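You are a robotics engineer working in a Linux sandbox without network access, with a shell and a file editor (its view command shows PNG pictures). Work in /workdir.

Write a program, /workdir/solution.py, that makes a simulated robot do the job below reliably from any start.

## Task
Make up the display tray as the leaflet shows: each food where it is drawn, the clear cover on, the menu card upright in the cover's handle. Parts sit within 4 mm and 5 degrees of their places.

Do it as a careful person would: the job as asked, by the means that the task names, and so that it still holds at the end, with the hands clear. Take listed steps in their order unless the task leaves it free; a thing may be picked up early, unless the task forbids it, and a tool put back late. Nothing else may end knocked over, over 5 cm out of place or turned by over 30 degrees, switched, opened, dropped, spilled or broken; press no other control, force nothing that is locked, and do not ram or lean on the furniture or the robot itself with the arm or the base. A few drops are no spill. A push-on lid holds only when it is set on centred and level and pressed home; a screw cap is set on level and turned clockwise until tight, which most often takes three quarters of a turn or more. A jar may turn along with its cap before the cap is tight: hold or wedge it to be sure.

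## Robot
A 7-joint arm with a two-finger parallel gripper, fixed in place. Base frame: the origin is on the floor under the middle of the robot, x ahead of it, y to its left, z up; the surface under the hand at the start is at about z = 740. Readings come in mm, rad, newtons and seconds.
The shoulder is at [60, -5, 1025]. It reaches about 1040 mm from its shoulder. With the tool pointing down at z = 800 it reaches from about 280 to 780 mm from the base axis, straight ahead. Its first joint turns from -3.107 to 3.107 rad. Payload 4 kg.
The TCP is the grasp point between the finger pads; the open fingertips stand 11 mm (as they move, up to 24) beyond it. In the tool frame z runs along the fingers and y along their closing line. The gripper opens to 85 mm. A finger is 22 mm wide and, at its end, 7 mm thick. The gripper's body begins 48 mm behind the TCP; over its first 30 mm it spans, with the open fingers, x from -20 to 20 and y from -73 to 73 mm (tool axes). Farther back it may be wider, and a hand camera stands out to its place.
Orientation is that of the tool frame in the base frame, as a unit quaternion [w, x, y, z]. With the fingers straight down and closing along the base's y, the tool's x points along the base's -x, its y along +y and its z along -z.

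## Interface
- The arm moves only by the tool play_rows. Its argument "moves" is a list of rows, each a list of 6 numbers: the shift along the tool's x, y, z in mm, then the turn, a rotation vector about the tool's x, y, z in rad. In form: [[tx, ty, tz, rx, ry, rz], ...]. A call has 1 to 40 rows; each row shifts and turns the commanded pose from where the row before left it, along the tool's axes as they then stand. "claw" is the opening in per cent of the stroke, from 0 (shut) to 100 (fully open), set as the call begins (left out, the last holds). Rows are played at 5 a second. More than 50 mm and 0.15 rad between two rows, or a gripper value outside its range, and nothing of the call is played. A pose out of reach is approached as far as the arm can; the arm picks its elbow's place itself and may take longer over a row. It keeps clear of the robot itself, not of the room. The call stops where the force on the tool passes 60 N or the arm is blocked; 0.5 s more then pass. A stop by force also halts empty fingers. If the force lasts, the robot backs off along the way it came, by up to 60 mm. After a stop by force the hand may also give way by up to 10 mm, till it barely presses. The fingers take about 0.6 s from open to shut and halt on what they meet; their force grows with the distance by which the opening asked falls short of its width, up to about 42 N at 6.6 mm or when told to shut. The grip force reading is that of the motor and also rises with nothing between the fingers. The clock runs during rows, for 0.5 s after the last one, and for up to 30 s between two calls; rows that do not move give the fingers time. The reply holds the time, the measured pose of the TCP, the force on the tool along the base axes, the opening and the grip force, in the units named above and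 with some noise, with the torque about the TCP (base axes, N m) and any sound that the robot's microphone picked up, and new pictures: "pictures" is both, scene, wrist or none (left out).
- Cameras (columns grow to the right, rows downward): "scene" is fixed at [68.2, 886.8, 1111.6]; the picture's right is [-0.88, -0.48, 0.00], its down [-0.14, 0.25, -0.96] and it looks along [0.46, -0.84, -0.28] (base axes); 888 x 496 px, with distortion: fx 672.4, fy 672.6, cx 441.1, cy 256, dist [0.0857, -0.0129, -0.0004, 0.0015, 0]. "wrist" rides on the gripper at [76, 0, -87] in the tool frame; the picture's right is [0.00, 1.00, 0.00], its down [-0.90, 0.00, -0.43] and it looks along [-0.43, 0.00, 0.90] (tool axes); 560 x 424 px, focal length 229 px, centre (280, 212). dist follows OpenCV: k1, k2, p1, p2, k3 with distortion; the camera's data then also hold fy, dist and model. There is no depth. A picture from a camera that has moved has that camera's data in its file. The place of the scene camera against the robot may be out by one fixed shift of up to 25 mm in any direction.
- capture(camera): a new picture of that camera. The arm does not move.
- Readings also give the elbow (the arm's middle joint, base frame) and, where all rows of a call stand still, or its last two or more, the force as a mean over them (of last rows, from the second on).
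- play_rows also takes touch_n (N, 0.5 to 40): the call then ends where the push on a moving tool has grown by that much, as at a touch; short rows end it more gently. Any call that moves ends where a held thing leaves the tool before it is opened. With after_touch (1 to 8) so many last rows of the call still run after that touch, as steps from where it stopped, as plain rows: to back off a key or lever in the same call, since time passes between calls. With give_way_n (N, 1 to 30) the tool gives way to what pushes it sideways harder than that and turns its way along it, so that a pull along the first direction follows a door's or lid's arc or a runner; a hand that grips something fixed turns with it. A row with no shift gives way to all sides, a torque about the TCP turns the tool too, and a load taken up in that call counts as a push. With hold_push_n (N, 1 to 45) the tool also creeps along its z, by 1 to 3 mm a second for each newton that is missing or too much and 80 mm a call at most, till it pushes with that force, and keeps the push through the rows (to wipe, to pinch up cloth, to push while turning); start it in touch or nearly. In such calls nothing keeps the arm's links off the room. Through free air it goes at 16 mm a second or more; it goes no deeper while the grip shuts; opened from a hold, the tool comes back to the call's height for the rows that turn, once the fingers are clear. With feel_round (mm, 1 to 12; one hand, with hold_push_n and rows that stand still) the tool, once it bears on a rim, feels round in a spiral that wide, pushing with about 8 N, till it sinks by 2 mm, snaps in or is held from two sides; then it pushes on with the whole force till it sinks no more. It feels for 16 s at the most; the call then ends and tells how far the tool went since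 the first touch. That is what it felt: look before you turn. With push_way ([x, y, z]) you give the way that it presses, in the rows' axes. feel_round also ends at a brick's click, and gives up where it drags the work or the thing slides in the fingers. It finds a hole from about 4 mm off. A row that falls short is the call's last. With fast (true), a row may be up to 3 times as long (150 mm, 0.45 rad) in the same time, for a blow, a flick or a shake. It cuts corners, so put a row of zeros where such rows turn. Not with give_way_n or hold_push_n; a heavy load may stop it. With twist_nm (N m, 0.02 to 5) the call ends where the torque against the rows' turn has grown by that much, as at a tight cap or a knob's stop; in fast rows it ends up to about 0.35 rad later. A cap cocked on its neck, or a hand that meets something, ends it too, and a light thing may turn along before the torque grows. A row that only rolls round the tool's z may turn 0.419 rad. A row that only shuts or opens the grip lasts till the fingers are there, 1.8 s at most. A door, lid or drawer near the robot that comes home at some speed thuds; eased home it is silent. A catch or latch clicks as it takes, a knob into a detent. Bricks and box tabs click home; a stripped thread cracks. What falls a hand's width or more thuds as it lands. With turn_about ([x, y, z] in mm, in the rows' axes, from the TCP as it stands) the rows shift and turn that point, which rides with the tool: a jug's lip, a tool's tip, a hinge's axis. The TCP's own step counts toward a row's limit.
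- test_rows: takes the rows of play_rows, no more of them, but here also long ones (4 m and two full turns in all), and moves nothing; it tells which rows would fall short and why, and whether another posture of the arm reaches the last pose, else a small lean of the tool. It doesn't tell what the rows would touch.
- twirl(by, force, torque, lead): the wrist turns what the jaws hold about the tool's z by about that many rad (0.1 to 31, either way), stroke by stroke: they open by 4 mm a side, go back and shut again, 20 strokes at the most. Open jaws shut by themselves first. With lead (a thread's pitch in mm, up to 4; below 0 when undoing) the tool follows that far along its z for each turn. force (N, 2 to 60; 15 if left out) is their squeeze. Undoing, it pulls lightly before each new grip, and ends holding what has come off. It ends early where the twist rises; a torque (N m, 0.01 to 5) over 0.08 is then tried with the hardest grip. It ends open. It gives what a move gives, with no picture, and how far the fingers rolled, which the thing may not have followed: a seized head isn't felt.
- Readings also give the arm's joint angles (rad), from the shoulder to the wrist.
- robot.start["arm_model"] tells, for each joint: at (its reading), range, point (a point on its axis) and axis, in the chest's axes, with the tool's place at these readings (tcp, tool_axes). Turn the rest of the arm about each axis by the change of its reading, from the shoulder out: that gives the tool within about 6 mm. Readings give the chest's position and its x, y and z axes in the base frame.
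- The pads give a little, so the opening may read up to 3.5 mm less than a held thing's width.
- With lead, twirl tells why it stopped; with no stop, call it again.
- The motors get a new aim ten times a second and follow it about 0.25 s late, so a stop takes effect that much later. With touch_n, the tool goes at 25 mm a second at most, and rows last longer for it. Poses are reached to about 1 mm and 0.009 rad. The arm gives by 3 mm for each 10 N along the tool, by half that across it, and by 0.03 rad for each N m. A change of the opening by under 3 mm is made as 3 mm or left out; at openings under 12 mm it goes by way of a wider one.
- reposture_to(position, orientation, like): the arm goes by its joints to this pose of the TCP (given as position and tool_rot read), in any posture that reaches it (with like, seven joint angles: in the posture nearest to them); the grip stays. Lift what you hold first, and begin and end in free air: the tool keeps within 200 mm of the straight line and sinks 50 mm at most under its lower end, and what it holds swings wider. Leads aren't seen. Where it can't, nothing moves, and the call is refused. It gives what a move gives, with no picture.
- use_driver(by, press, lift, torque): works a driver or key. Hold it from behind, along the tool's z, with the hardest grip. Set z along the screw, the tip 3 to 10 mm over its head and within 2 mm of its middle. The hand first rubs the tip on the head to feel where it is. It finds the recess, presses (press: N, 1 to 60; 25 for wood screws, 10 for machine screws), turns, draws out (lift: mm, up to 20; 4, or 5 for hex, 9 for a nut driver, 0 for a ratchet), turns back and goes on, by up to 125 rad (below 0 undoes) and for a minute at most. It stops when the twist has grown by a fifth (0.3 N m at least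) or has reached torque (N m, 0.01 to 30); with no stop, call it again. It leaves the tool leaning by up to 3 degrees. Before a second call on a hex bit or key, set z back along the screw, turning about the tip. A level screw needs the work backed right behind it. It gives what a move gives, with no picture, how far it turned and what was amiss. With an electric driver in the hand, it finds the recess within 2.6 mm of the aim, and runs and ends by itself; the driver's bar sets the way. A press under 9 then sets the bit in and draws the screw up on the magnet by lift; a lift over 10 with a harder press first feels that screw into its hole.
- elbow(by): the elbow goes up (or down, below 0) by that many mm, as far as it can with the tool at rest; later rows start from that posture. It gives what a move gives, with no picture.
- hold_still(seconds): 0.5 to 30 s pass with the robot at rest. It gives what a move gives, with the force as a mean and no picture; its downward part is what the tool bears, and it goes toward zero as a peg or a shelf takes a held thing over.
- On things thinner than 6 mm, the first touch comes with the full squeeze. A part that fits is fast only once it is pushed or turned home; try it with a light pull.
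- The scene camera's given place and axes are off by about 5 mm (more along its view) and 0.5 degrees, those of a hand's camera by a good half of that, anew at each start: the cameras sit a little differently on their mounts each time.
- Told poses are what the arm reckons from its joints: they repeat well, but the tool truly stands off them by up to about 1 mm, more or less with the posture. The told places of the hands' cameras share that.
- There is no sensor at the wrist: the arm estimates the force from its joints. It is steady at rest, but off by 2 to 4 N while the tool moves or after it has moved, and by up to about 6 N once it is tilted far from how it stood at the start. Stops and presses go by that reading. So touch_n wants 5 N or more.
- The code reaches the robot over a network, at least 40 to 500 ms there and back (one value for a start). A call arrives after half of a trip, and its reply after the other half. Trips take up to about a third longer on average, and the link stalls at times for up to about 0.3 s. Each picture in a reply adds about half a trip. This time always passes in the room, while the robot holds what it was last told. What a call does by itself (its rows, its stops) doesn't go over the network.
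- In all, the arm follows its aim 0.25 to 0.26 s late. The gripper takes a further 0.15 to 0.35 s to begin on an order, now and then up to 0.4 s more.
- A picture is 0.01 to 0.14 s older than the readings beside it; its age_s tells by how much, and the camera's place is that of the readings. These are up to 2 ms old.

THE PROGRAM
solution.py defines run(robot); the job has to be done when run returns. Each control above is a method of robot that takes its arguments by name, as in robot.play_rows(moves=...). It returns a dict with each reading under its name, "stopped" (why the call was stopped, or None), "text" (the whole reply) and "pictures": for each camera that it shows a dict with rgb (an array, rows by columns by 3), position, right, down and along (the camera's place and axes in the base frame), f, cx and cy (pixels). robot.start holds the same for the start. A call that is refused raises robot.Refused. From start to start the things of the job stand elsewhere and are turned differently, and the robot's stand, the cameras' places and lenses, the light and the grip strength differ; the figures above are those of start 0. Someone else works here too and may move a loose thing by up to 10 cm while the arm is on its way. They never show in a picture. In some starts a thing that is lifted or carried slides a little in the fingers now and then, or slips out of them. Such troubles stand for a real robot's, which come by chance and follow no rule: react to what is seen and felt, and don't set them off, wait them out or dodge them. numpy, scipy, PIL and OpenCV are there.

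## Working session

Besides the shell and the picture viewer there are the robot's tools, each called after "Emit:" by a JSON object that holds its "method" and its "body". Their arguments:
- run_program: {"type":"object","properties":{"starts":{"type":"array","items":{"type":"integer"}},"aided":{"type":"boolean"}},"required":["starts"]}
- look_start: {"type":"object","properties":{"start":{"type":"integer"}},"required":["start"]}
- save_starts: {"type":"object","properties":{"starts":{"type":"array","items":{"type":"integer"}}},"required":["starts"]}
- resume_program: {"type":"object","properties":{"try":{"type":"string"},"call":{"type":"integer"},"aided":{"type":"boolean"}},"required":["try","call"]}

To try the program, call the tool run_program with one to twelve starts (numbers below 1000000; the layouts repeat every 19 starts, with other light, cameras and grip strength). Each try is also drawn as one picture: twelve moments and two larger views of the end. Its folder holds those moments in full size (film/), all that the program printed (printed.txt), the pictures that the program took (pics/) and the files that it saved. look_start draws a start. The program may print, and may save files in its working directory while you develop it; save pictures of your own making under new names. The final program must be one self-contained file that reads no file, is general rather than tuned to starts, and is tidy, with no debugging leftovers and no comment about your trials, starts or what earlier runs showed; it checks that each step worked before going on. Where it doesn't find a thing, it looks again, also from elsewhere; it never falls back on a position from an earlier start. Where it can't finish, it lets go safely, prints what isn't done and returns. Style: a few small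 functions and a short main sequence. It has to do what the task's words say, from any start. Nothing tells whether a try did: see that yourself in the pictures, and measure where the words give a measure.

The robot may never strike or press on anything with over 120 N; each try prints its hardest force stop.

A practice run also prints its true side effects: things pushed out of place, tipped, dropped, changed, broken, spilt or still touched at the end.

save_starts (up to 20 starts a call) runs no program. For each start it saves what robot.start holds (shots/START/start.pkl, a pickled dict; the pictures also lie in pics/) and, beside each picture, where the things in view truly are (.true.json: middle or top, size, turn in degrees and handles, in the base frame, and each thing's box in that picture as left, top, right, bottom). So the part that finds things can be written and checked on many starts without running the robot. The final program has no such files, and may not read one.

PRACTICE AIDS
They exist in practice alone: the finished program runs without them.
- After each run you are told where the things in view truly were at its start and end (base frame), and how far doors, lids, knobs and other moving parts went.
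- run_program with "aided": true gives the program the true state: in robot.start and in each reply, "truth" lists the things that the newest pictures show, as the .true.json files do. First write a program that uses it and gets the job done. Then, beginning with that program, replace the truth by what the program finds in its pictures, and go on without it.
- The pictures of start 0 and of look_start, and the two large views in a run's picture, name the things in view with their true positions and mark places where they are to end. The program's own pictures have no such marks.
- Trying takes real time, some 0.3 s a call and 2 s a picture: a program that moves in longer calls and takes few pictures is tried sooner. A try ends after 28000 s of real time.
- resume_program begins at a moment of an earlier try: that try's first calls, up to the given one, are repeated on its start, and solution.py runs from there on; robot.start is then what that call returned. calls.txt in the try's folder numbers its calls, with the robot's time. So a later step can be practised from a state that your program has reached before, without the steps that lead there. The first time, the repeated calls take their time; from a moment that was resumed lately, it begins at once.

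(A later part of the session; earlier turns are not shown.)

```bash
cd /workdir && sed -n 1,420p prog.py
```

```text
"""Makes up the display tray as its leaflet shows: the foods, then the cover, then the menu card.

Lengths are in mm, angles in degrees. A pose is x, y, z, yaw, roll, pitch. A thing's origin is the
middle of its underside; a hand pose without roll and pitch has the fingers straight down.
"""
from collections import namedtuple
from contextlib import contextmanager
from itertools import product

import cv2
import numpy as np
from scipy.ndimage import gaussian_filter
from scipy.optimize import differential_evolution
from scipy.spatial.transform import Rotation

TABLE = 740
SHOULDER = np.array([60, 0, 1025])
WRIST = 309.5                        # from the wrist's centre to the TCP
REACH = 724                          # from the shoulder to the wrist's centre
CAMERA = np.array([76, 0, -87])      # in the tool frame
HOME = np.array([450., 0, 1080, 0, 0, 20])
SLANT = -35                          # the pitch at which the camera just clears the table
STROKE = 85
TRIES = 8
SPANS = (6, 6, 4, 4, 2.5, 2, 2)      # how many pixels far edges are sought in each round of a fit


class Unfinished(Exception):
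    """A step cannot be done."""


class Slipped(Exception):
    """The held thing has left the fingers."""


# ---------------------------------------------------------------- geometry

def wrap(angle, period=360):
    return (angle + period / 2) % period - period / 2


def pose_of(x=0, y=0, z=0, yaw=0, roll=0, pitch=0):
    return np.array([x, y, z, yaw, roll, pitch], float)


def turn(yaw, roll=0, pitch=0):
    return Rotation.from_euler('ZXY', [yaw, roll, pitch], degrees=True).as_matrix()


def placed(points, pose):
    return points @ turn(*pose[3:]).T + pose[:3]


def within(base, local):
    """A pose given in the frame of a level base, in the robot's frame."""
    return np.r_[placed(local[:3], base), base[3] + local[3], local[4:]]


def relative(base, pose):
    """The inverse of within."""
    return np.r_[(pose[:3] - base[:3]) @ turn(*base[3:]), pose[3] - base[3], pose[4:]]


def turned_like(pose, other, period):
    """The pose of a symmetric thing, told with the yaw that is nearest to another pose's."""
    yaw = other[3] + wrap(pose[3] - other[3], period)
    return np.r_[pose[:3], yaw, pose[4:] @ turn(yaw - pose[3])[:2, :2]]


def apart(a, b):
    return np.linalg.norm(a[:2] - b[:2])


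def azimuth(point):
    return np.degrees(np.arctan2(point[1] - SHOULDER[1], point[0] - SHOULDER[0]))


def evenly(corners, step):
    """A closed polygon as evenly spaced points."""
    loop = np.vstack([corners, corners[:1]])
    way = np.r_[0, np.cumsum(np.linalg.norm(np.diff(loop, axis=0), axis=1))]
    at = np.linspace(0, way[-1], int(way[-1] / step), endpoint=False)
    return np.c_[np.interp(at, way, loop[:, 0]), np.interp(at, way, loop[:, 1])]


def oblong(a, b, radius, x=0, y=0, step=2):
    """The outline of a rounded rectangle with the half sides a and b."""
    t = np.linspace(0, np.pi / 2, 7)
    arc = np.c_[a - radius + radius * np.cos(t), b - radius + radius * np.sin(t)]
    return evenly(np.vstack([arc, arc[::-1] * [-1, 1], -arc, arc[::-1] * [1, -1]]), step) + [x, y]


def star(radii, x=0):
    """An outline from its radii, counter-clockwise from the x axis."""
    t = np.arange(len(radii)) * 2 * np.pi / len(radii)
    return evenly(np.c_[np.cos(t), np.sin(t)] * np.array(radii)[:, None], 1.5) + [x, 0]


def solid(outline, *levels):
    """Copies of an outline, stacked at the given (height, scale) levels."""
    middle = outline.mean(0)
    return np.array([np.c_[middle + (outline - middle) * scale, np.full(len(outline), z)] for z, scale in levels])


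def points_of(shape):
    return np.concatenate([rings.reshape(-1, 3) for rings, _ in shape])


def corners_of(shape):
    """The outermost points of a shape."""
    points = points_of(shape)
    return np.unique(points[(points @ np.random.default_rng(0).normal(size=(3, 400))).argmax(0)], axis=0)


def middle_of(points):
    return (points.max(0) + points.min(0)) / 2


def best(options):
    """The (cost, option) pair with the least cost."""
    return min(options, key=lambda option: option[0])


# ---------------------------------------------------------------- the things and the leaflet

# shape: solids, each with the kind of edge that it shows; floor: where it stands at first; period: its
# symmetry about z; tint: log(red / green), log(blue / green) in a band that wide inside its outline;
# slack: how far its pose may be out in a fit, and loose: how many times further in the first one
Look = namedtuple('Look', 'shape floor period tint band contrast slack loose',
                  defaults=[99, .5, (5, 5, 0, 10, 0, 0), 1])
# width between the pads, opening that holds it unharmed, play on letting go, yaw of the hand,
# x and z of the point between the pads, height of the fingertips
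Hold = namedtuple('Hold', 'width squeeze play yaw x z tips')
# the hand on a fallen thing, the width there, how far the fingertips can get past its middle, and the
# tool's axes that lay it flattest
Grasp = namedtuple('Grasp', 'hand width room laid')

FRITTER_RADII = [
    24.9, 26.8, 27.1, 27.3, 26.8, 26.9, 26.3, 25.5, 25.2, 25.3, 24.3, 26.2, 26.4, 27.8,
    28.4, 27.9, 27.8, 28.9, 28.5, 27.9, 27.8, 26.6, 27.2, 25.6, 26.5, 26.8, 25.9, 25.6,
    25.8, 25.4, 24.6, 25.1, 25.6, 24.5, 25.4, 25.9, 27.7, 27.2, 27.1, 25.5]
CHICKEN_RADII = [
    30.7, 30.9, 29.7, 29.8, 27.0, 25.7, 24.3, 22.8, 22.9, 22.5, 22.3, 23.1, 24.0, 26.4,
    28.7, 28.8, 29.0, 28.0, 27.0, 28.4, 28.5, 28.2, 30.1, 29.0, 30.5, 29.1, 27.9, 25.9,
    24.0, 22.9, 20.4, 19.5, 20.0, 20.4, 20.4, 21.5, 22.9, 24.1, 25.7, 30.4]
STEEL, GREEN = (.01, -.03), (-.16, -.15)
LOOKS = {
    'tray': Look([(solid(oblong(147.8, 107.8, 18, step=3), (45, 1)), 'steel')], TABLE, 180, STEEL),
    'card': Look([(solid(oblong(49.8, 21.8, 1), (-7, 1), (-4, 1)), 'steel')],     # it is found by its stand
                 TABLE + 8, 180, STEEL, 8, 1.5),
    'cover': Look([(solid(oblong(153.6, 113.6, 25, step=5), (1.5, 1), (12, 1)), 'blue'),
                   (solid(oblong(44, 11, .5), (42, 1), (72, 1)), 'blue')],
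                  TABLE, 180, (-.4, .42), 8, .5, (8, 8, 8, 5, 2, 2), 3),
    'flat card': Look([(solid(oblong(34.3, 7.5, .5), (3, 1)), 'warm'),            # its origin is under the heading
                       (solid(oblong(34.8, 29.8, 1, y=22.5), (0, 1), (3, 1)), 'any')], TABLE, 360, (.6, -.25)),
    'fritter': Look([(solid(star(FRITTER_RADII), (0, .66), (4.2, .94), (11, 1), (17.5, .9), (22, .5)), 'warm')],
                    TABLE + 4, 360, (.41, -.58)),
    'rice': Look([(solid(oblong(39.2, 27.4, 19), (0, .76), (6, .87), (19, 1), (32, .87), (38, .76)), 'any')],
                 TABLE + 4, 180, (.02, -.08)),
    'chicken': Look([(solid(star(CHICKEN_RADII, -6), (0, .72), (6.2, .82), (15.5, 1), (24, .89), (30, .5)), 'warm'),
                     (solid(oblong(5.5, 6.5, 4, 30.6, 1.3), (11, .7), (16, 1), (21, .7)), 'any')],
                    TABLE + 4, 360, (.35, -.33)),
    'tempeh': Look([(solid(oblong(29.4, 13.1, 7.7), (0, .8), (3.3, .89), (9.5, 1), (15.7, .89), (19, .8)), 'warm')],
                   TABLE + 4, 180, (.3, -.57)),
    'melon': Look([(solid(oblong(20.5, 26.6, 1), (.5, 1), (25.5, 1)), 'any'),
                   (solid(oblong(20.3, 23, 1, y=-3.5), (.5, 1), (25.5, 1)), 'warm')], TABLE + 4, 360, (.9, .05)),
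    'corn': Look([(solid(star([21.7, 23.2] * 14), (3.7, 1), (31, 1), (34, .95)), 'warm')],
                 TABLE + 4, 360 / 14, (.15, -.75)),
}
WELLS = [(solid(oblong(*well, step=5), (45, 1)), 'dark') for well in (
    (82.8, 50.4, 20, -53.8, 46.2), (50.4, 50.4, 50.4, 86.2, 46),
    (44.2, 42.1, 20, -92.4, -54.5), (41.4, 42.1, 20, 0, -54.5), (44.2, 42.1, 20, 92.4, -54.5))]
CARD_HEADINGS = [(placed(solid(oblong(34.3, 7.5, .5, y=52.5), (1.5, 1)), pose_of(yaw=yaw, roll=90)), 'warm')
                 for yaw in (0, 180)]
MELON_RIND = solid(oblong(16, .5, .5, y=22.5), (25.5, 1))
HOLDS = {
    'fritter': Hold(50, 44, 2.5, -5, 0, 11, 5),
    'rice': Hold(54, 48.2, 2.5, 0, 0, 19, 8),
    'chicken': Hold(46, 41.4, 2.5, -2, -7, 15, 6),
    'tempeh': Hold(26, 21.5, 2.5, 0, 0, 9.5, 5),
    'melon': Hold(41, 35.4, 2.5, 90, 0, 15, 8),
    'corn': Hold(46, 41, 2.5, 0, 0, 20, 12),
    'cover': Hold(22, 0, 16, 0, 0, 60, 48),
    'card': Hold(3, 0, 20, 0, 0, 47, 35),
    'flat card': Hold(70, 0, 12, -90, 0, 0, 0),
}

# The foods in the leaflet's order, with their places in the tray. The tray's x runs along it, its y
# toward the long and the round well.
FOODS = {
    'fritter': pose_of(-13.2, 43.3, 3, 90),
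    'rice': pose_of(-88, 43, 3, 90),
    'chicken': pose_of(84, 44.3, 3, 150),
    'inner tempeh': pose_of(-89, -34, 3),
    'outer tempeh': pose_of(-89, -66, 3),
    'melon': pose_of(89, -51, 3, 180),
    'corn': pose_of(0, -51, 3, 180 / 14),
}
# No finger fits between the two tempeh, nor between them and the wall: the inner one is set down
# short of its place and slid there, the outer one is let go just over its place.
LANDINGS = {'inner tempeh': pose_of(y=-12), 'outer tempeh': pose_of(z=13)}
COVER_ON_TRAY = pose_of(z=37)
CARD_IN_COVER = pose_of(z=58)


def kind(name):
    return 'tempeh' if 'tempeh' in name else name


# ---------------------------------------------------------------- seeing

class View:
    """A picture of the hand camera. The mount's error and the white balance are common to all views."""
    mount = np.zeros(6)
    balance = np.ones(3)

    def __init__(self, picture, gap, holding):
        self.rgb = cv2.GaussianBlur(picture['rgb'].astype(np.float32), (0, 0), .6)
        u, _, vt = np.linalg.svd(np.array([picture[k] for k in ('right', 'down', 'along')]).T)
        self.axes, self.place, self.f = u @ vt, np.array(picture['position']), picture['f']
        self.centre = np.array([picture['cx'], picture['cy']]) - .5
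        self.gap, self.holding = gap, holding

    def project(self, points, mount=None):
        mount = View.mount if mount is None else mount
        seen = ((points - self.place) @ self.axes - mount[:3]) @ turn(*mount[3:])
        return seen[..., :2] / np.maximum(seen[..., 2:], 1) * self.f + self.centre

    def sample(self, pixels):
        rgb = cv2.remap(self.rgb, pixels.astype(np.float32), None, cv2.INTER_CUBIC, borderMode=cv2.BORDER_REPLICATE)
        return np.maximum(rgb, 0) * View.balance

    def shows(self, pixels):
        """Which pixels lie in the picture and clear of the fingers."""
        side, row = np.abs(pixels[..., 0] - self.centre[0]), pixels[..., 1]
        beside = side - .95 * self.gap
        between = (beside < -7) & (not self.holding)
        return (side < 275) & (row > 3) & (row < np.select([between, beside < 30], [340, 238], 250 + beside / 2))


def hue(rgb):
    shade = np.log(rgb + 8)
    return shade[..., ::2] - shade[..., 1:2]


def white_balance(views):
    """Gains that give the green table top its usual hue."""
    rgb = np.concatenate([view.rgb[:240:4, ::4].reshape(-1, 3) for view in views])
    green = (hue(rgb).sum(1) < -.2) & (rgb[:, 1] > 25)
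    if not green.any():
        return np.ones(3)
    red, blue = np.exp(GREEN - np.median(hue(rgb[green]), 0))
    return np.array([red, 1, blue])


def features(view, pixels, like):
    """Three layers over a grid of pixels: two for the direction of edges, then the likeness of the colour."""
    layers = cv2.GaussianBlur(np.dstack([view.sample(pixels), 100 * like]), (0, 0), 1)
    slope = np.gradient(layers, axis=1) + 1j * np.gradient(layers, axis=0)
    edge = (slope ** 2).sum(2) / ((np.abs(slope) ** 2).sum(2) + 150)
    field = np.dstack([edge.real, edge.imag, like]) * view.shows(pixels)[..., None]
    return cv2.GaussianBlur(field.astype(np.float32), (0, 0), .7)


def plan_view(look, view, z, step):
    """A level grid at height z, and a view's features on it for a thing's tint."""
    grid = view.place[:2] + step * (np.indices((400, 400)).T - 200)
    pixels = view.project(np.dstack([grid, np.full(grid.shape[:2], z)]))
    hues, tint = hue(view.sample(pixels)), np.array(look.tint)
    depth = np.clip(hues @ tint / (tint @ tint), .6, 1.3)[..., None]
    like = np.exp(-((hues - depth * tint) ** 2).sum(2) / (.07 + .08 * np.linalg.norm(tint)) ** 2)
    return grid, features(view, pixels, like)


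def stencil(outline, band, contrast):
    """Weights for a plan view's three layers that answer to an outline (in grid steps)."""
    half = int(np.abs(outline).max()) + 8
    mask = cv2.fillPoly(np.zeros((2 * half + 1,) * 2, np.uint8), [np.int32((outline + half) * 16)], 1, shift=4)
    depth = cv2.distanceTransform(mask, cv2.DIST_L2, 5) - cv2.distanceTransform(1 - mask, cv2.DIST_L2, 5)
    soft = cv2.GaussianBlur(mask.astype(np.float32), (0, 0), .8)
    rim = (np.gradient(soft, axis=1) + 1j * np.gradient(soft, axis=0)) ** 2
    rim /= np.abs(rim).sum()
    inner, outer = (depth > 0) & (depth < band + 1), (depth < -1) & (depth > -6)
    return np.float32([rim.real, rim.imag, inner / inner.sum() - contrast * outer / outer.sum()])


def search(look, view, floor):
    """The three rough poses, with their scores, at which a thing's outline and tint match a view best."""
    rings = look.shape[0][0]
    outline = rings[len(rings) // 2]
    size, z = np.linalg.norm(outline[:, :2], axis=1).max(), floor + outline[0, 2]
    step = max(size / 36, (view.place[2] - z) / view.f)
    grid, field = plan_view(look, view, z, step)
    yaws = np.arange(0, look.period, 150 * step / size)
    stencils = [stencil((outline @ turn(yaw).T)[:, :2] / step, look.band / step, look.contrast) for yaw in yaws]
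    scores = [sum(cv2.filter2D(field[..., k], -1, weights[k], borderType=cv2.BORDER_CONSTANT) for k in range(3))
              for weights in stencils]
    top, found = np.max(scores, 0), []
    for _ in range(3):
        at = np.unravel_index(top.argmax(), top.shape)
        found.append((float(top[at]), pose_of(*grid[at], floor, yaws[np.argmax([s[at] for s in scores])])))
        top[np.linalg.norm(grid - grid[at], axis=2) < .8 * size] = -1
    return found


def edge_offsets(view, pixels, normals, cue, span):
    """How many pixels out along each normal the best edge of that kind lies; NaN where there is none."""
    steps = np.arange(-span - 2.5, span + 2.6, .25)
    line = view.sample(pixels[:, None] + normals[:, None] * steps[:, None])
    drop = line[:, 6:-14] - line[:, 14:-6]
    strength = np.linalg.norm(drop, axis=2)
    if cue in ('steel', 'dark'):
        strength = drop @ ((2, -4, 2) if cue == 'steel' else (-.6, -.6, -.6))
    elif cue in ('warm', 'blue'):
        warmth = (line[..., 0] - line[..., 2]) / (line.sum(2) + 30)
        strength *= np.clip((warmth[:, :-20] - warmth[:, 20:]) / (.16 if cue == 'warm' else -.12), 0, 1)
    peak = strength.argmax(1)
    return np.where((strength.max(1) > 10) & (peak > 0) & (peak < strength.shape[1] - 1), steps[10:-10][peak], np.nan)


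def match(shape, pose, view, span):
    """One row for each point of a shape's outline in a view: the point, its pixel, normal and edge offset."""
    rows = [np.zeros((0, 8))]
    for rings, cue in shape:
        pixels = view.project(placed(rings, pose))
        along = (np.roll(pixels, -1, 1) - np.roll(pixels, 1, 1)).mean(0)
        normals = along[:, ::-1] * [-1, 1] / (np.linalg.norm(along, axis=1, keepdims=True) + 1e-9)
        facing = ((pixels - pixels.mean(1, keepdims=True)) * normals).sum() > 0
        outermost = (pixels * normals).sum(2).argmax(0), np.arange(len(normals))
        seen = view.shows(pixels[outermost])
        if facing and seen.any():
            points, pixels, normals = rings[outermost][seen], pixels[outermost][seen], normals[seen]
            rows.append(np.c_[points, pixels, normals, edge_offsets(view, pixels, normals, cue, span)])
    return np.vstack(rows)


def agreement(shape, pose, view, within_pixels):
    """The share of an outline in a view that lies near edges."""
    offsets = match(shape, pose, view, within_pixels + 1)[:, 7]
    return np.sum(np.abs(offsets) < within_pixels) / max(len(offsets), 1)


def support(rows, pose, view):
    """The share of an outline that lies on edges, in the direction where that share is least."""
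    hit = np.abs(rows[:, 7]) < .6 + .5 * view.f / np.linalg.norm(pose[:3] - view.place)
    moved = view.project(placed(rows[:, :3], pose)[:, None] + [[0, 0, 0], [1, 0, 0], [0, 1, 0]])
    normals = ((moved[:, 1:] - moved[:, :1]) * rows[:, None, 5:7]).sum(2)
    normals /= np.linalg.norm(normals, axis=1, keepdims=True) + 1e-9
    have, full = normals[hit].T @ normals[hit], normals.T @ normals + 2 * np.eye(2)
    return np.linalg.eigvals(np.linalg.solve(full, have)).real.min()


def fit(shape, guess, views, slack, spans=SPANS):
    """Draws a shape onto the edges in some views; returns its pose and its support in the worst view.

    slack tells how far each number of the pose may be out. Six more numbers free the camera's mount too.
    """
    start = np.r_[guess, View.mount]
    free, x = np.flatnonzero(slack), start.copy()
    stiffness = np.array(slack, float)[free] ** -2

    def misses(x):
        return np.concatenate([((view.project(placed(m[:, :3], x[:6]), x[6:]) - m[:, 3:5]) * m[:, 5:7]).sum(1) - m[:, 7]
                               for view, m in zip(views, found)])

    for span in spans:
        outlines = [match(shape, x[:6], view, span) for view in views]
        found = [m[np.isfinite(m[:, 7])] for m in outlines]
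        miss, step = misses(x), np.zeros(len(free))
        slope = np.array([(misses(x + .05 * np.eye(12)[k]) - miss) / .05 for k in free]).T
        for _ in range(5):
            weighted = slope.T / (1 + ((miss + slope @ step) / (span / 4)) ** 2)
            pull = weighted @ miss + stiffness * (x - start)[free]
            step = -np.linalg.solve(weighted @ slope + np.diag(stiffness), pull)
        x[free] += step
        View.mount = x[6:].copy()
    return x[:6], min(support(m, x[:6], view) for view, m in zip(views, outlines))


def matches(look, view, floor):
    """The poses at which a thing may lie in a close view, each with its merit."""
    flips = np.arange(0, look.period, 180)
    for (score, rough), flip, loose in product(search(look, view, floor), flips, {1, look.loose}):
        slack, spans = np.multiply(look.slack, loose), np.multiply(SPANS, loose)
        pose, _ = fit(look.shape, rough + pose_of(yaw=flip), [view], slack, spans)
        pose, share = fit(look.shape, pose, [view], look.slack)
        if share > .3:
            yield score + share, pose


def right_way_round(name, pose, view):
    """Tells the melon's two ends apart: the one with the rind is less red."""
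    ends = (view.project(placed(MELON_RIND * [1, side, 1], pose)) for side in (1, -1))
    rind, flesh = (hue(view.sample(end))[..., 0].mean() for end in ends)
    return name != 'melon' or flesh > rind


def colour_bins(view):
    rgb = view.rgb * View.balance
    bins = np.dstack([9 * hue(rgb) + 12, 4 * np.log(rgb.sum(2) + 24) - 12])
    return tuple(bins.clip(0, 31).astype(int).transpose(2, 0, 1))


def palette(view, outline):
    """How common each colour is inside the hull of some pixels."""
    mask = cv2.fillConvexPoly(np.zeros(view.rgb.shape[:2]), cv2.convexHull(np.int32(outline)), 1)
    counts = np.zeros((32,) * 3)
    np.add.at(counts, colour_bins(view), cv2.erode(mask, None))
    return gaussian_filter(counts, (1, 1, 1.5)) / counts.sum()


def colour_field(view, colours):
    """A view's features for a thing's own colours, with the likeness summed along the rows."""
    pixels = np.indices(view.rgb.shape[1::-1]).T
    like = colours / (colours + palette(view, pixels[:240].reshape(-1, 2)) + 1e-5) - .5
    field = features(view, pixels, like[colour_bins(view)])
    field[..., 2] = field[..., 2].cumsum(1)
    return field
```

```bash
cd /workdir && sed -n 420,800p prog.py
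```

```text
def silhouette_scores(clouds, view, field):
    """For each cloud of points, how well its hull covers the thing's colours and follows edges."""
    pixels, ways = np.float32(view.project(clouds)), np.float32(star([4] * 24)[:, :2])
    hulls = np.take_along_axis(pixels, (ways @ pixels.transpose(0, 2, 1)).argmax(2)[..., None], 1)
    sides = np.roll(hulls, -1, 1) - hulls
    values = np.mean([cv2.remap(field, hulls + at * sides, None, cv2.INTER_LINEAR, borderMode=cv2.BORDER_REPLICATE)
                      for at in (.125, .375, .625, .875)], 0)
    sides = sides @ [1, 1j]
    edges = -((values[..., :2] @ [1, -1j]) * sides ** 2 / (abs(sides) + 1e-6)).real.sum(1) / (abs(sides).sum(1) + 1e-6)
    radius = np.linalg.norm(clouds.std(1), axis=1) * view.f / np.linalg.norm(clouds.mean(1) - view.place, axis=1)
    return 2.5 * edges + np.minimum((values[..., 2] * sides.imag).sum(1) / (np.pi * radius ** 2), .7)


def fit_tumbled(shape, near, views, fields, taken):
    """Fits a shape that may lie any way up, away from the taken places: the cost, its corners and its z axis."""
    corners = corners_of(shape) - middle_of(corners_of(shape))

    def clouds(x):
        return corners @ Rotation.from_rotvec(x[3:].T).as_matrix().transpose(0, 2, 1) + x[:3].T[:, None]

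    def cost(x):
        points = clouds(x)
        crowding = sum(np.maximum(0, 1 - np.linalg.norm(x[:3].T - place, axis=1) / 20) for place in taken)
        sunk = np.maximum(0, TABLE - 1 - points[..., 2].min(1)) / 20
        return crowding + sunk - np.mean([silhouette_scores(points, *seen) for seen in zip(views, fields)], 0)

    bounds = [(at - 35, at + 35) for at in near[:2]] + [(TABLE, TABLE + 90)] + [(-2.5, 2.5)] * 3
    runs = [differential_evolution(cost, bounds, strategy='randtobest1bin', maxiter=70, popsize=20, mutation=(.4, .9),
                                   recombination=.9, polish=False, vectorized=True, updating='deferred')
            for _ in range(4)]
    doubt, x = best((run.fun, run.x) for run in runs)
    return doubt, (clouds(x[:, None])[0], Rotation.from_rotvec(x[3:]).apply([0, 0, 1]))


# ---------------------------------------------------------------- moving

def tool_axes(hand):
    return turn(hand[3], 180 + hand[4], hand[5])


def hand_with(place, axes):
    """The hand pose that has these tool axes."""
    return np.r_[place, Rotation.from_matrix(axes * [1, -1, -1]).as_euler('ZXY', degrees=True) * [1, 1, -1]]


def hand_on(pose, grip):
    """A hand pose given in the frame of a thing, which may be tilted, in the robot's frame."""
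    return hand_with(placed(grip[:3], pose), turn(*pose[3:]) @ tool_axes(grip))


def wrist(hand):
    return hand[:3] - WRIST * tool_axes(hand)[:, 2]


def stretch(hand):
    return np.linalg.norm(wrist(hand) - SHOULDER)


def twist(hand):
    return wrap(hand[3] - azimuth(wrist(hand)))


def effort(hand):
    """How awkward a hand pose is for the arm."""
    out, twisted = stretch(raised(hand, 20)), abs(twist(hand))
    return ((hand[4] / 3) ** 2 + (hand[5] / 12) ** 2 + 3 * max(0, out - REACH) + max(0, 290 - out) / 10
            + twisted / 30 + max(0, twisted - 135) / 2)


def raised(hand, height):
    """The hand moved up in the plane of its pads."""
    return np.r_[hand[:3] + turn(*hand[3:5]) @ [0, 0, height], hand[3:]]


def hand_at(pose, tool_point):
    """The hand with a pose's angles that has this point of the tool frame at the pose's place."""
    return np.r_[pose[:3] - tool_axes(pose) @ tool_point, pose[3:]]


def leaned(pose, tool_point=(0, 0, 0)):
    """As hand_at, with the fingers leaning away from the robot as far as its reach asks."""
    away = np.radians(azimuth(pose) - pose[3])
    for lean in range(45):
        hand = hand_at(pose + lean * pose_of(roll=np.sin(away), pitch=np.cos(away)), tool_point)
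        if stretch(hand) <= REACH + 3:
            break
    return hand


def waypoints(start, end, step):
    """Hand poses along a straight line, turning the way that does not wind the wrist up."""
    start, end = (np.r_[hand[:3], azimuth(wrist(hand)) + twist(hand), hand[4:] @ turn(hand[3])[:2, :2]]
                  for hand in (start, end))
    lean = max(30, np.linalg.norm(start[4:]), np.linalg.norm(end[4:]))
    count = max(np.linalg.norm((end - start)[:3]) / step, np.linalg.norm((end - start)[3:]) * lean / 195)
    return [np.r_[at[:4], turn(at[3])[:2, :2] @ at[4:]] for at in np.linspace(start, end, int(count) + 2)]


def row(a, b):
    axes = tool_axes(a)
    return np.r_[(b - a)[:3] @ axes, Rotation.from_matrix(axes.T @ tool_axes(b)).as_rotvec()].tolist()


class Arm:
    """The robot's controls in terms of hand poses. hand is the pose that the next rows start from."""

    def __init__(self, robot):
        self.robot, self.asked, self.holding = robot, STROKE, False
        self.note(robot.start)

    def note(self, reply, aim=None):
        """Takes in a reply and tells whether the hand is at its aim."""
        w, x, y, z = reply['tool_rot']
        hand = hand_with(reply['position'], Rotation.from_quat([x, y, z, w]).as_matrix())
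        self.gap, self.squeeze = reply['finger_gap'], reply['grip_force']
        self.push, self.stopped = reply['wrist_force'][2], reply.get('stopped') or ''
        self.pinching = self.gap > 1 and (self.squeeze > .45 or self.gap > self.asked + 1.5)
        there = (aim is not None and not self.stopped and np.linalg.norm((hand - aim)[:3]) < 8
                 and np.abs(wrap(hand - aim)[3:]).max() < 3)
        self.hand = aim if there else hand
        return there

    def home(self):
        """Rises and takes up a posture with the elbow high and the wrist unwound."""
        self.go(leaned(self.hand + pose_of(z=max(0, 980 - self.hand[2]))))
        x, y, z, w = Rotation.from_matrix(tool_axes(HOME)).as_quat().tolist()
        self.note(self.robot.reposture_to(position=HOME[:3].tolist(), orientation=[w, x, y, z],
                                          like=[0, .3, 0, 1.4, 0, 1.3, 0]), HOME)

    def play(self, rows, aim, gap=None, **options):
        if gap is not None:
            self.asked, self.holding, options['claw'] = gap, False, 100 * gap / STROKE
        there = self.note(self.robot.play_rows(moves=rows, **options), aim)
        if self.holding and not self.pinching:
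            self.note(self.robot.hold_still(seconds=1), self.hand)
            if not self.pinching:
                raise Slipped
        return there

    def go(self, hand, step=45, **options):
        """Moves in a straight line, step mm a row, and tells whether the hand got there."""
        for _ in range(4):
            way = waypoints(self.hand, hand, step)
            part = way[:41]
            there = self.play(list(map(row, part, part[1:])), part[-1], **options)
            if there and len(part) == len(way):
                return True
            if not there and 'left the tool' not in self.stopped:
                break
        return False

    def travel(self, hand, gap=None):
        """Goes to a pose in free air, by way of home if the straight way fails."""
        if not self.go(leaned(hand), gap=gap):
            self.home()
            above = hand + pose_of(z=max(0, 950 - hand[2]))
            if not (self.go(leaned(above), gap=gap) and self.go(leaned(hand), 5, touch_n=15)):
                raise Unfinished('the arm does not get to where it is needed')

    def lower(self, hand, step, force):
        """Goes down till it is there or touches something; returns the height that is left."""
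        self.go(hand, step, touch_n=force)
        return self.hand[2] - hand[2]

    def feel_down(self, depth, force):
        """Sinks in small steps, reading the force at rest, and tells whether it came to press that hard."""
        pushes = []
        for _ in np.arange(0, depth, .7):
            aim = raised(self.hand, -.7)
            self.play([row(self.hand, aim), [0] * 6, [0] * 6], aim)
            pushes.append(self.push)
            if pushes[-1] - pushes[min(1, len(pushes) - 1)] > force:
                return True
        return False

    def grip(self, gap):
        self.play([[0] * 6] * 8, self.hand, gap)

    def look(self, hand=None):
        if hand is not None:
            self.travel(hand)
        return View(self.robot.capture(camera='wrist')['pictures']['wrist'], self.gap, self.holding)


def fingertips(gap):
    """How far the fingertips stand beyond the TCP."""
    return np.sqrt(57.5 ** 2 - (gap / 2 - 5.5) ** 2) - 33


def grip_pose(hold, yaw, roll, pitch):
    """The hand on a thing, in the thing's frame."""
    tips = max(hold.tips, 3 + 11 * abs(np.sin(np.radians(pitch))))
    depth = fingertips(hold.width) - (hold.z - tips) / np.cos(np.radians(pitch))
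    return hand_at(pose_of(hold.x, 0, hold.z, hold.yaw + yaw, roll, pitch), (0, 0, depth))


def easiest_grip(hold, period, pose, side, pitch, like=None):
    """The least effort and its grip among those that a thing's symmetry allows, rolled if reach asks for it."""
    options = []
    for yaw in side + np.arange(0, 359, period):
        outward = np.sign(wrap(azimuth(pose) - pose[3] - hold.yaw - yaw))
        for roll in range(0, 25, 2):
            grip = grip_pose(hold, yaw, outward * roll, pitch)
            hand = within(pose, grip)
            if stretch(raised(hand, 20)) <= REACH:
                break
        turning = 0 if like is None else abs(wrap(hand[3] - like[3])) / 20
        options.append((effort(hand) + turning, grip))
    return best(options)


def plan_grip(hold, period, source, target):
    """How to take a thing and how to let it go again, as hand poses in its frame."""
    plans = []
    for side, pitch in product((0, 180), range(-12, 25, 3)):
        first, take = easiest_grip(hold, period, source, side, pitch)
        second, give = easiest_grip(hold, period, target, side, pitch, within(source, take))
        plans.append((first + second, (take, give)))
    return best(plans)[1]


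def flattest(hand, up):
    """The tool's axes that bring a held thing nearest to level, and the share of its tilt that they take out."""
    if up[2] < 0:
        return tool_axes(pose_of(pitch=SLANT + 100)), 1
    righting = Rotation.align_vectors([0, 0, 1], up)[0]
    for share in np.linspace(1, 0, 11):
        laid = (righting ** share).as_matrix() @ tool_axes(hand)
        if laid[2, 2] < -.5 and laid[2, 0] > -.4:
            break
    return laid, share


def salvage_grip(points, up, obstacles, doubt):
    """How to take a thing that lies anyhow, with that much chance in the choice.

    An upturned one is taken with a slanted hand, which can then tip it past its edge.
    """
    middle, options = middle_of(points), []
    for yaw in range(0, 360, 10):
        hand = leaned(pose_of(*middle, yaw, 0, SLANT if up[2] < 0 else 0))
        own, near = ((these - middle) @ tool_axes(hand) for these in (points, obstacles))
        width, centre = np.ptp(own[:, 1]), middle_of(own)[1]
        aside = np.interp(np.abs(near[:, 1] - centre) - width / 2, (-6, -2, 12, 14, 40), (45, 0, 0, 16, 58))
        room = (near[:, 2] + aside + 6 * np.maximum(np.abs(near[:, 0]) - 13, 0)).min() - 2
        depth, (laid, share) = min(own[:, 2].max(), 14), flattest(hand, up)
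        cost = (3 * max(0, depth - room) + width + 20 * max(0, width - 78) + 15 * abs(laid[2, 1])
                + 20 * (1 - share) + effort(hand) / 3 + doubt * np.random.normal())
        hand = hand_at(hand, (0, -centre, fingertips(width) - min(depth, room)))
        options.append((cost, Grasp(hand, width, room, laid)))
    return best(options)[1]


# ---------------------------------------------------------------- finding

class Scene:
    """Finds things and keeps their last poses, with the views that showed them."""

    def __init__(self, arm):
        self.arm, self.poses, self.views, self.colours, self.overview = arm, {}, {}, {}, []

    def survey(self, radius):
        self.arm.home()
        self.overview = [self.arm.look(within(pose_of(*SHOULDER, yaw), pose_of(radius, 0, 65, pitch=28)))
                         for yaw in range(-70, 71, 35)]
        View.balance = white_balance(self.overview)

    def look_over(self, name, pose, yaw=None, higher=0):
        """A view from straight above a thing, with the hand at that yaw or else at the easiest one."""
        sight = CAMERA + ((0, 0, 190) if name in FOODS else (0, 0, 235) if 'card' in name else (-85, 0, 295 + higher))
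        yaws = azimuth(pose) + np.arange(-135, 136, 45) if yaw is None else [yaw]
        hands = [leaned(pose_of(*pose[:3], yaw), sight) for yaw in yaws]
        return self.arm.look(min(hands, key=effort))

    def other_foods(self, name):
        return [self.poses[other] for other in FOODS if other != name and other in self.poses]

    def is_free(self, name, pose):
        """Whether no other food is known to lie there."""
        return name not in FOODS or all(apart(pose, other) > 15 for other in self.other_foods(name))

    def sightings(self, name, views):
        """The three likeliest places of a thing in some views."""
        look, places = LOOKS[kind(name)], []
        found = [sighting for view in views for sighting in search(look, view, look.floor)]
        for score, pose in sorted(found, key=lambda sighting: -sighting[0]):
            fresh = all(apart(pose, other) > 40 for other in places)
            if score > .6 and fresh and stretch(pose) < 950 and self.is_free(name, pose):
                places.append(pose)
        return places[:3]

    def guesses(self, name):
        """Where to look for a thing: at its last place, by the last survey, then by new ones."""
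        if name in self.poses:
            yield self.poses[name]
        elif self.overview:
            yield from self.sightings(name, self.overview)
        for radius in (480, 390):
            self.survey(radius)
            yield from self.sightings(name, self.overview)

    def recognise(self, name, view, guess):
        """A thing's pose in a close view, or None."""
        least = 1 if name == 'tray' else 1.15 if name in FOODS and guess[2] < TABLE + 2 else 1.35
        found = [(apart(pose, guess) / 200 - merit, pose) for merit, pose in matches(LOOKS[kind(name)], view, guess[2])
                 if merit > least and self.is_free(name, pose) and right_way_round(name, pose, view)]
        return best(found)[1] if found else None

    def spot(self, name, guess, yaw=None):
        """Looks for a thing near a guess till it is seen from straight above; tells whether it is."""
        for _ in range(3):
            view = self.look_over(name, guess, yaw)
            pose = self.recognise(name, view, guess)
            if pose is None:
                break
            if apart(pose, guess) < 20:
                look = LOOKS[kind(name)]
                self.poses[name], self.views[name] = turned_like(pose, self.poses.get(name, pose), look.period), view
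                self.colours.setdefault(kind(name), palette(view, view.project(placed(points_of(look.shape), pose))))
                return True
            guess = pose
        return False

    def sees(self, name):
        return any(self.spot(name, guess) for guess in self.guesses(name))

    def find(self, name):
        if not self.sees(name):
            raise Unfinished(f'the {name} is not to be seen')
        return self.poses[name]

    def confirm(self, name, views, least):
        """Refines a thing's pose in these views, if they show it where it was."""
        look = LOOKS[kind(name)]
        pose, share = fit(look.shape, self.poses[name], views, look.slack)
        still = share > least and apart(pose, self.poses[name]) < 4
        if still:
            self.poses[name] = pose
        return still

    def still_shows(self, base, view):
        """Whether a view past the held thing shows the tray or the cover where it was."""
        if base == 'cover':
            return self.confirm(base, [view], .35)
        return agreement(LOOKS[base].shape, self.poses[base], view, 5) > .55

    def in_tray(self, name):
        return name in FOODS and np.all(np.abs(relative(self.poses['tray'], self.poses[name])[:2]) < (150, 110))

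    def on_tray(self, name):
        """A thing's pose in the tray's frame, both from the thing's last view where that shows them."""
        if self.in_tray(name) and not self.confirm('tray', [self.views[name]], .5):
            self.find('tray')
        return relative(self.poses['tray'], self.poses[name])

    def calibrate(self):
        """Finds the tray and, from four views of it, how the camera really sits on the hand."""
        shape = LOOKS['tray'].shape
        for guess in self.guesses('tray'):
            views = [self.look_over('tray', guess, azimuth(guess) + yaw, higher)
                     for yaw, higher in ((-135, 0), (-45, -45), (45, 20), (135, -25))]
            View.mount = np.zeros(6)
            pose, share = fit(shape, guess, views, (20, 20, 0, 5, 0, 0, 4, 4, 4, .4, .4, .4), (14, 10, 6, 4, 2.5, 2, 2))
            if share > .3:
                ways = [pose, pose + pose_of(yaw=180)]
                self.poses['tray'] = max(ways, key=lambda way: sum(agreement(WELLS, way, view, 2) for view in views))
                return
            View.mount = np.zeros(6)
        raise Unfinished('the tray is not to be seen')

    def find_card_on_cover(self):
        """The card's pose in the cover's frame, from its heading as seen from either side, or None."""
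        cover = self.find('cover')
        yaw = azimuth(cover) + wrap(cover[3] - azimuth(cover), 180)
        views = [self.arm.look(leaned(pose_of(*cover[:3], yaw), CAMERA + (-10, side, 235))) for side in (-90, 90)]
        self.confirm('cover', views, .3)
        cover, found = self.poses['cover'], []
        for z, roll in product((0, 6, 12), (-5, 0, 5)):
            guess = within(cover, CARD_IN_COVER + pose_of(z=z, roll=roll))
            card, _ = fit(CARD_HEADINGS, guess, views, (5, 1, 5, 3, 3, 0))
```

```bash
cd /workdir && sed -n 800,1170p prog.py; cat ex5.py
```

```text
            card, _ = fit(CARD_HEADINGS, guess, views, (5, 1, 5, 3, 3, 0))
            found.append((-min(agreement(CARD_HEADINGS, card, view, 2) for view in views), card))
        doubt, card = best(found)
        return relative(cover, card) if doubt < -.6 else None

    def find_flat_card(self):
        """Tells whether the card lies on the cover, on its handle or on the table."""
        self.poses.setdefault('flat card', pose_of(*self.poses['card'][:2], TABLE))
        on_cover = [within(self.poses['cover'], pose_of(x, 0, z)) for x, z in ((80, 40), (-80, 40), (0, 72))]
        return any(self.spot('flat card', guess) for guess in on_cover) or self.sees('flat card')

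    def find_tumbled(self, name):
        """The corners and the upward axis of a food that may lie any way up."""
        shape, taken = LOOKS[kind(name)].shape, [other[:3] + [0, 0, 12] for other in self.other_foods(name)]
        for guess in self.guesses(name) if kind(name) in self.colours else []:
            for _ in range(3):
                target = pose_of(*guess[:2], TABLE + 25, azimuth(guess))
                views = [self.arm.look(leaned(target, CAMERA + sight))
                         for sight in ((0, -110, 200), (0, 110, 200), (-70, 0, 200))]
                fields = [colour_field(view, self.colours[kind(name)]) for view in views]
                places = [guess] + [near for near in self.sightings(name, views) if apart(near, guess) < 200]
                doubt, (corners, up) = best(fit_tumbled(shape, near, views, fields, taken) for near in places)
                if doubt > -1.55:
                    break
                if apart(middle_of(corners), guess) < 40:
                    return corners, up * np.sign(up[2])
                guess = middle_of(corners)
        raise Unfinished(f'the {name} is not to be seen')

    def is_upturned(self, name):
        """Whether a food that lies flat looks more like its underside. Only the uneven ones tell."""
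        if name not in ('fritter', 'chicken'):
            return False
        look, pose = LOOKS[name], self.poses[name]
        view, top = self.look_over(name, pose), points_of(look.shape)[:, 2].max()
        upturned = look._replace(shape=[(rings[::-1, ::-1] * [1, -1, -1] + [0, 0, top], cue)
                                        for rings, cue in look.shape])
        upper, under = (max((merit for merit, at in matches(side, view, pose[2]) if apart(at, pose) < 20), default=0)
                        for side in (look, upturned))
        return under > max(upper - .08, 1.15)

    def foods_have_shifted(self):
        """Whether the last view of the cover shows the foods under it away from their places."""
        places = {name: within(self.poses['tray'], place) for name, place in FOODS.items()}
        return np.median([apart(fit(look.shape, place, [self.views['cover']], look.slack)[0], place)
                          for name, place in places.items() for look in [LOOKS[kind(name)]]]) > 5

    def obstacles(self, name):
        """Points on the other things that have been found."""
        shapes = {other: LOOKS[kind(other)].shape + (WELLS if other == 'tray' else []) for other in self.poses}
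        return np.concatenate([placed(points_of(shape), self.poses[other]) for other, shape in shapes.items()
                               if other != name and 'card' not in other])

    def free_place(self):
        """The middle of a wide stretch of bare table in easy reach."""
        self.survey(390)
        grid = np.dstack([SHOULDER[:2] + 5 * (np.indices((340, 340)).T - 170), np.full((340, 340), TABLE)])
        bare = [view.shows(pixels) & (np.linalg.norm(hue(view.sample(pixels)) - GREEN, axis=2) < .12)
                for view in self.overview for pixels in [view.project(grid)]]
        room = 5 * cv2.distanceTransform(np.uint8(np.any(bare, 0)), cv2.DIST_L2, 5)
        remote = np.maximum(np.abs(np.linalg.norm(grid[..., :2] - SHOULDER[:2], axis=2) - 470) - 110, 0)
        return grid.reshape(-1, 3)[(room - remote / 2).argmax()]


# ---------------------------------------------------------------- the steps

def misfit(name, seen, place):
    """How far a thing is off its place, as a share of the 4 mm and 5 degrees allowed."""
    off = seen - place
    return max(np.linalg.norm(off[:3]) / 4, abs(wrap(off[3], LOOKS[kind(name)].period)) / 5)


def take_hold(arm, hold):
    """Closes the fingers from just beside a thing, anew where they halt early; tells whether they hold it."""
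    for _ in range(3):
        arm.grip(hold.width + 3.5)
        arm.grip(hold.squeeze)
        if not arm.stopped:
            break
    arm.holding = arm.pinching and arm.gap < hold.width + 5
    return arm.holding


def pick_up(arm, scene, name, take):
    """Closes the hand on a thing, unless it has moved or something is in the way."""
    hold, cramped = HOLDS[kind(name)], scene.in_tray(name)
    opening = hold.width + hold.play + (3.5 if cramped else 11.5)
    arm.travel(raised(hand_on(scene.poses[name], take), 60), opening)
    if not cramped and not scene.confirm(name, [arm.look()], .22):
        return False
    hand = hand_on(scene.poses[name], take)
    arm.travel(raised(hand, 45))
    if arm.lower(hand, 5, 10) < 4:
        if take_hold(arm, hold):
            return True
        arm.grip(opening)
    arm.travel(raised(arm.hand, 60))
    return False


def pinch(arm, hand, width):
    """Feels for the ground on both sides of a thing, then closes step by step till it is lightly held."""
    opening = min(width + 9, STROKE)
    arm.travel(raised(hand, 75), opening)
    if arm.lower(raised(hand, 9), 5, 7) < 2:
        arm.feel_down(17, 3)
    arm.go(raised(arm.hand, fingertips(width) - fingertips(opening)))
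    for gap in np.arange(opening - 4, max(width - 25, 5), -3.2):
        arm.grip(gap)
        if arm.squeeze > 12:
            for eased in (arm.gap + 2, arm.gap - 2):
                arm.grip(eased)
        if arm.squeeze > 2:
            arm.holding = True
            return True
    arm.travel(raised(arm.hand, 75))
    return False


@contextmanager
def watching(arm, scene, name):
    """Ends what is being done where the held thing slips, and notes where to look for it."""
    try:
        yield
    except Slipped:
        scene.poses[name] = pose_of(*arm.hand[:2], *scene.poses[name][2:4])
        arm.grip(min(arm.asked + 8, STROKE))
        arm.travel(arm.hand + pose_of(z=60))


def set_down(arm, hold, hand, insist=False):
    """Lowers the held thing and lets it go, unless something stops it well above its place."""
    press = 4 if hold.squeeze == 0 else -.5
    if arm.hand[2] < hand[2] + 17 or arm.lower(raised(hand, 17), 5, 8) < 2:
        arm.lower(raised(hand, -press), 2, 7)
    if arm.hand[2] > hand[2] + 11 and not insist:
        arm.travel(raised(arm.hand, 55))
        return False
    arm.grip(hold.width + hold.play)
    arm.go(raised(arm.hand, 30), 10)
    arm.travel(raised(arm.hand, 30))
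    return True


def carry(arm, scene, hold, base, hand):
    """Takes the held thing low over to the base, checks that this is still there, and sets it down.

    hand is the pose for letting go, in the base's frame. Where the thing meets a rim, it is tried a little aside.
    """
    arm.go(raised(arm.hand, 25), 8)
    arm.travel(raised(arm.hand, 50))
    for aside in ((0, 0), (0, 1.5), (0, -1.5), (2.5, 0), (-2.5, 0)):
        arm.travel(raised(within(scene.poses[base], hand), 70))
        if not (scene.still_shows(base, arm.look()) or scene.spot(base, scene.poses[base], arm.hand[3])):
            break
        aim = within(scene.poses[base], hand + pose_of(*aside))
        arm.travel(raised(aim, 55))
        if set_down(arm, hold, aim):
            return True
    return False


def deliver(arm, scene, name, base, place, give):
    """Brings the held thing to a place on the base and tells whether it was let go there. If not, it is put back."""
    hold, origin = HOLDS[kind(name)], arm.hand
    with watching(arm, scene, name):
        if carry(arm, scene, hold, base, within(place, give)):
            scene.poses[name] = within(scene.poses[base], FOODS.get(name, place))
            return True
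        arm.travel(raised(origin, 75))
        set_down(arm, hold, origin, insist=True)
    scene.find(base)
    return False


def move(arm, scene, name, base, place):
    """Picks a thing up, delivers it and tells whether that worked."""
    source, target = scene.poses[name], within(scene.poses[base], place)
    take, give = plan_grip(HOLDS[kind(name)], LOOKS[kind(name)].period, source, target)
    return pick_up(arm, scene, name, take) and deliver(arm, scene, name, base, place, give)


def drag(arm, source, target, depth, force):
    """Lays the fingertips lightly on a point of a thing's top and draws it along; tells whether they met it."""
    touches = [hand_at(pose_of(0, 0, 0, yaw, 0, pitch), (-6 if pitch else 0, 0, 24.5))
               for yaw, pitch in product(range(0, 360, 90), range(0, 25, 3))]
    touch = min(touches, key=lambda touch: effort(within(source, touch)))
    arm.travel(raised(within(source, touch), 60), 8)
    met = arm.lower(raised(within(source, touch), 5), 5, 6) < 2 and arm.feel_down(depth, force)
    if met:
        arm.go(np.r_[within(target, touch)[:2], arm.hand[2], within(target, touch)[3:]], 2)
    arm.go(raised(arm.hand, 60), 15)
    return met


def lay_out(arm, scene, name, corners, grasp):
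    """Takes a thing as it lies, and lays it on the bare table as flat as the hand can turn it."""
    spare, (take, width, _, laid) = scene.free_place(), grasp
    if not pinch(arm, take, width):
        return False
    body = list(product((-20, 20), (-73, 73), [-48]))
    tips = list(product((-11, 11), (-7 - width / 2, 7 + width / 2), [fingertips(width)]))
    lowest = (np.vstack([(corners - arm.hand[:3]) @ tool_axes(arm.hand), body, tips]) @ laid[2]).min()
    gives = [hand_with(spare - [0, 0, lowest - 1], turn(yaw) @ laid) for yaw in range(0, 360, 15)]
    give = min(gives, key=lambda hand: effort(hand) + abs(stretch(hand) - 420) / 30)
    with watching(arm, scene, name):
        arm.go(raised(arm.hand, 50), 8)
        arm.travel(arm.hand + pose_of(z=60))
        arm.travel(give + pose_of(z=130))
        arm.travel(give + pose_of(z=60))
        arm.lower(give, 4, 7)
        arm.grip(min(width + 20, STROKE))
        arm.go(hand_at(arm.hand + pose_of(z=10), (0, 0, 50)), 10)
        arm.travel(arm.hand + pose_of(z=80))
        scene.poses[name] = pose_of(*spare)
        return True
    return False


def salvage(arm, scene, name):
    """Finds a food that may have tumbled, and sees to it that it lies flat where it can be taken as usual."""
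    half, in_the_open = middle_of(points_of(LOOKS[kind(name)].shape))[2], False
    for attempt in range(TRIES):
        corners, up = scene.find_tumbled(name)
        x, y, z = middle_of(corners)
        pose = scene.poses[name] = pose_of(x, y, np.clip(z - half, TABLE, TABLE + 4))
        wells = [placed(middle_of(rings[0]), scene.poses['tray']) for rings, _ in WELLS]
        well, place = min(wells, key=lambda well: apart(well, pose)), within(scene.poses['tray'], FOODS[name])
        hemmed_in = scene.in_tray(name) and apart(pose, place) > 22 and apart(pose, well) > 8
        flat = up[2] > .9 and z - half < TABLE + 9 and not hemmed_in
        upturned = flat and scene.is_upturned(name)
        if flat and not upturned and scene.spot(name, pose):
            return
        grasp = salvage_grip(corners, -up if upturned and in_the_open else up, scene.obstacles(name), 2 * attempt)
        if scene.in_tray(name) and apart(pose, well) > 6 and grasp.room < (-5 if attempt % 2 else 2):
            top = pose_of(x, y, corners[:, 2].max())
            drag(arm, top, top + pose_of(*(well - top[:3])[:2] * min(1.3, 25 / apart(well, top))), 22, 2.6)
        else:
            in_the_open = lay_out(arm, scene, name, corners, grasp)
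    raise Unfinished(f'the {name} does not come to lie flat')


def slide(arm, scene, name, place, force):
    """Slides a thing the last bit of the way to its place on the tray."""
    look, source = LOOKS[kind(name)], scene.poses[name] * [1, 1, 1, 1, 0, 0]
    target = turned_like(within(scene.poses['tray'], place), source, look.period)
    top = pose_of(*max((rings[-1].mean(0) for rings, _ in look.shape), key=lambda point: point[2]))
    if drag(arm, within(source, top), within(target, top), 11, force):
        scene.poses[name] = target


def place_food(arm, scene, name, leeway):
    """Brings a food to its place and corrects it till it is well within what is allowed."""
    place, sound = FOODS[name], True
    for attempt in range(TRIES):
        if not (sound and scene.sees(name)):
            salvage(arm, scene, name)
        seen, sound = scene.on_tray(name), True
        if name == 'corn' and attempt > 2:
            seen[3] = place[3]       # it is round: only its kernels tell its turn
        off = misfit(name, seen, place)
        if off < min(leeway + .06 * attempt, .95):
            return
        if off < 6:
            slide(arm, scene, name, place, 2.6)
        else:
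            sound = move(arm, scene, name, 'tray', place + LANDINGS.get(name, 0))
    raise Unfinished(f'the {name} does not come to its place')


def place_cover(arm, scene):
    """Sets the cover on the tray, again and again till it is all the way down, and centres it."""
    for attempt in range(TRIES):
        seen = relative(scene.poses['tray'], scene.find('cover') if attempt else scene.poses['cover'])
        off, level = misfit('cover', seen, COVER_ON_TRAY), np.abs(seen[4:]).max() < 1.3
        if level and off < .35 + .08 * attempt:
            return
        if level and off < 1.5:
            slide(arm, scene, 'cover', COVER_ON_TRAY, 4)
        else:
            move(arm, scene, 'cover', 'tray', COVER_ON_TRAY)
    raise Unfinished('the cover does not sit on the tray')


def raise_card(arm, scene):
    """Lays the fallen card out in the open, takes it there with a slanted hand and turns it up into its slot."""
    hold, corners = HOLDS['flat card'], placed(corners_of(LOOKS['flat card'].shape), scene.poses['flat card'])
    grasp = salvage_grip(corners, [0, 0, 1], scene.obstacles('flat card'), 3)
    if lay_out(arm, scene, 'flat card', corners, grasp) and scene.sees('flat card'):
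        corner = (11, 0, fingertips(hold.width))
        take = hand_at(pose_of(0, 10.5, 0, hold.yaw, 0, SLANT), corner)
        gives = [hand_at(pose_of(0, side, 42, 90 * side, 0, SLANT + 90), corner) for side in (1, -1)]
        give = min(gives, key=lambda give: stretch(within(scene.poses['cover'], give)))
        if pinch(arm, within(scene.poses['flat card'], take), hold.width):
            deliver(arm, scene, 'flat card', 'cover', CARD_IN_COVER, give)


def straighten_card(arm, scene):
    """Pinches the card upright and into the middle of its slot till it stays so; tells whether it is there."""
    hold = HOLDS['card']
    for attempt in range(TRIES):
        seen = scene.find_card_on_cover()
        if seen is None:
            return False
        x, _, z, _, lean, _ = seen - CARD_IN_COVER
        if np.hypot(x, z) < 1.7 + .2 * attempt and abs(lean) < 3 + .2 * attempt:
            return True
        source, target = (within(scene.poses['cover'], CARD_IN_COVER + pose_of(along, -.13 * lean)) for along in (x, 0))
        grip = plan_grip(hold, 180, source, target)[0]
        arm.travel(raised(within(source, grip), 45), hold.width + hold.play)
        if arm.lower(within(source, grip), 5, 10) < 4:
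            arm.grip(hold.squeeze)
            arm.go(within(target, grip), 2)
            arm.grip(hold.width + hold.play)
        arm.travel(raised(arm.hand, 60))
    raise Unfinished('the card does not stand upright')


def place_card(arm, scene):
    """Takes the card by its faces from its stand to the slot in the cover's handle, or from where it has fallen."""
    for attempt in range(TRIES):
        if attempt and scene.find_flat_card():
            raise_card(arm, scene)
        else:
            scene.find('card')
            move(arm, scene, 'card', 'cover', CARD_IN_COVER)
        if straighten_card(arm, scene):
            return
    raise Unfinished('the card is not in the handle')


def fill_and_cover(arm, scene):
    """Places the foods, checks them all again and covers them. If that has shaken them, it begins anew."""
    for _ in range(3):
        for leeway, name in product((.45, .75), FOODS):
            place_food(arm, scene, name, leeway)
        parked = relative(scene.find('tray'), scene.find('cover'))
        place_cover(arm, scene)
        if not scene.foods_have_shifted():
            return
        if not any(scene.sees('cover') and move(arm, scene, 'cover', 'tray', parked) for _ in range(3)):
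            break
    raise Unfinished('the foods have shifted under the cover')


def withdraw(arm):
    """Lets down whatever is still held, and lifts the hand clear."""
    if arm.holding:
        arm.holding = False
        arm.lower(raised(arm.hand, TABLE - arm.hand[2]), 3, 7)
        arm.grip(min(arm.gap + 15, STROKE))
    arm.go(leaned(arm.hand + pose_of(z=max(0, 1000 - arm.hand[2]))))


def run(robot):
    arm = Arm(robot)
    scene = Scene(arm)
    try:
        scene.calibrate()
        fill_and_cover(arm, scene)
        place_card(arm, scene)
        print('The tray is made up.')
    except (Unfinished, robot.Refused) as trouble:
        print(f'Not done: {trouble}.')
    withdraw(arm)
# spy plus emulated slips in transit
import sys; sys.path.insert(0,'/workdir')
import spy, prog
from prog import *
WHO=dict(foods=.3,card=0,cover=0); done=set(); rng=None
go0=Arm.go
def go(arm,hand,step=45,**kw):
    global rng
    fr=sys._getframe(1); st={}
    while fr: st[fr.f_code.co_name]=fr.f_locals; fr=fr.f_back
    if arm.holding and 'carry' in st and 'deliver' in st and apart(hand,arm.hand)>100:
        n=st['deliver']['name']; rng=rng or np.random.default_rng(int(abs(hand[0])*1000))
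        if n not in done:
            done.add(n)
            if rng.uniform()<WHO.get(n,WHO['foods'] if n in FOODS else 0):
                way=waypoints(arm.hand,hand,45); k=int(np.clip(len(way)-2-rng.integers(0,{'cover':8,'card':3}.get(n,5)),1,len(way)-2))
                go0(arm,way[k]); go0(arm,way[k+1],gap=min(STROKE,arm.gap+20)); spy.say('DROP',n,spy.f(way[k][:2])); raise Slipped
    return go0(arm,hand,step,**kw)
Arm.go=go
run=spy.run
```

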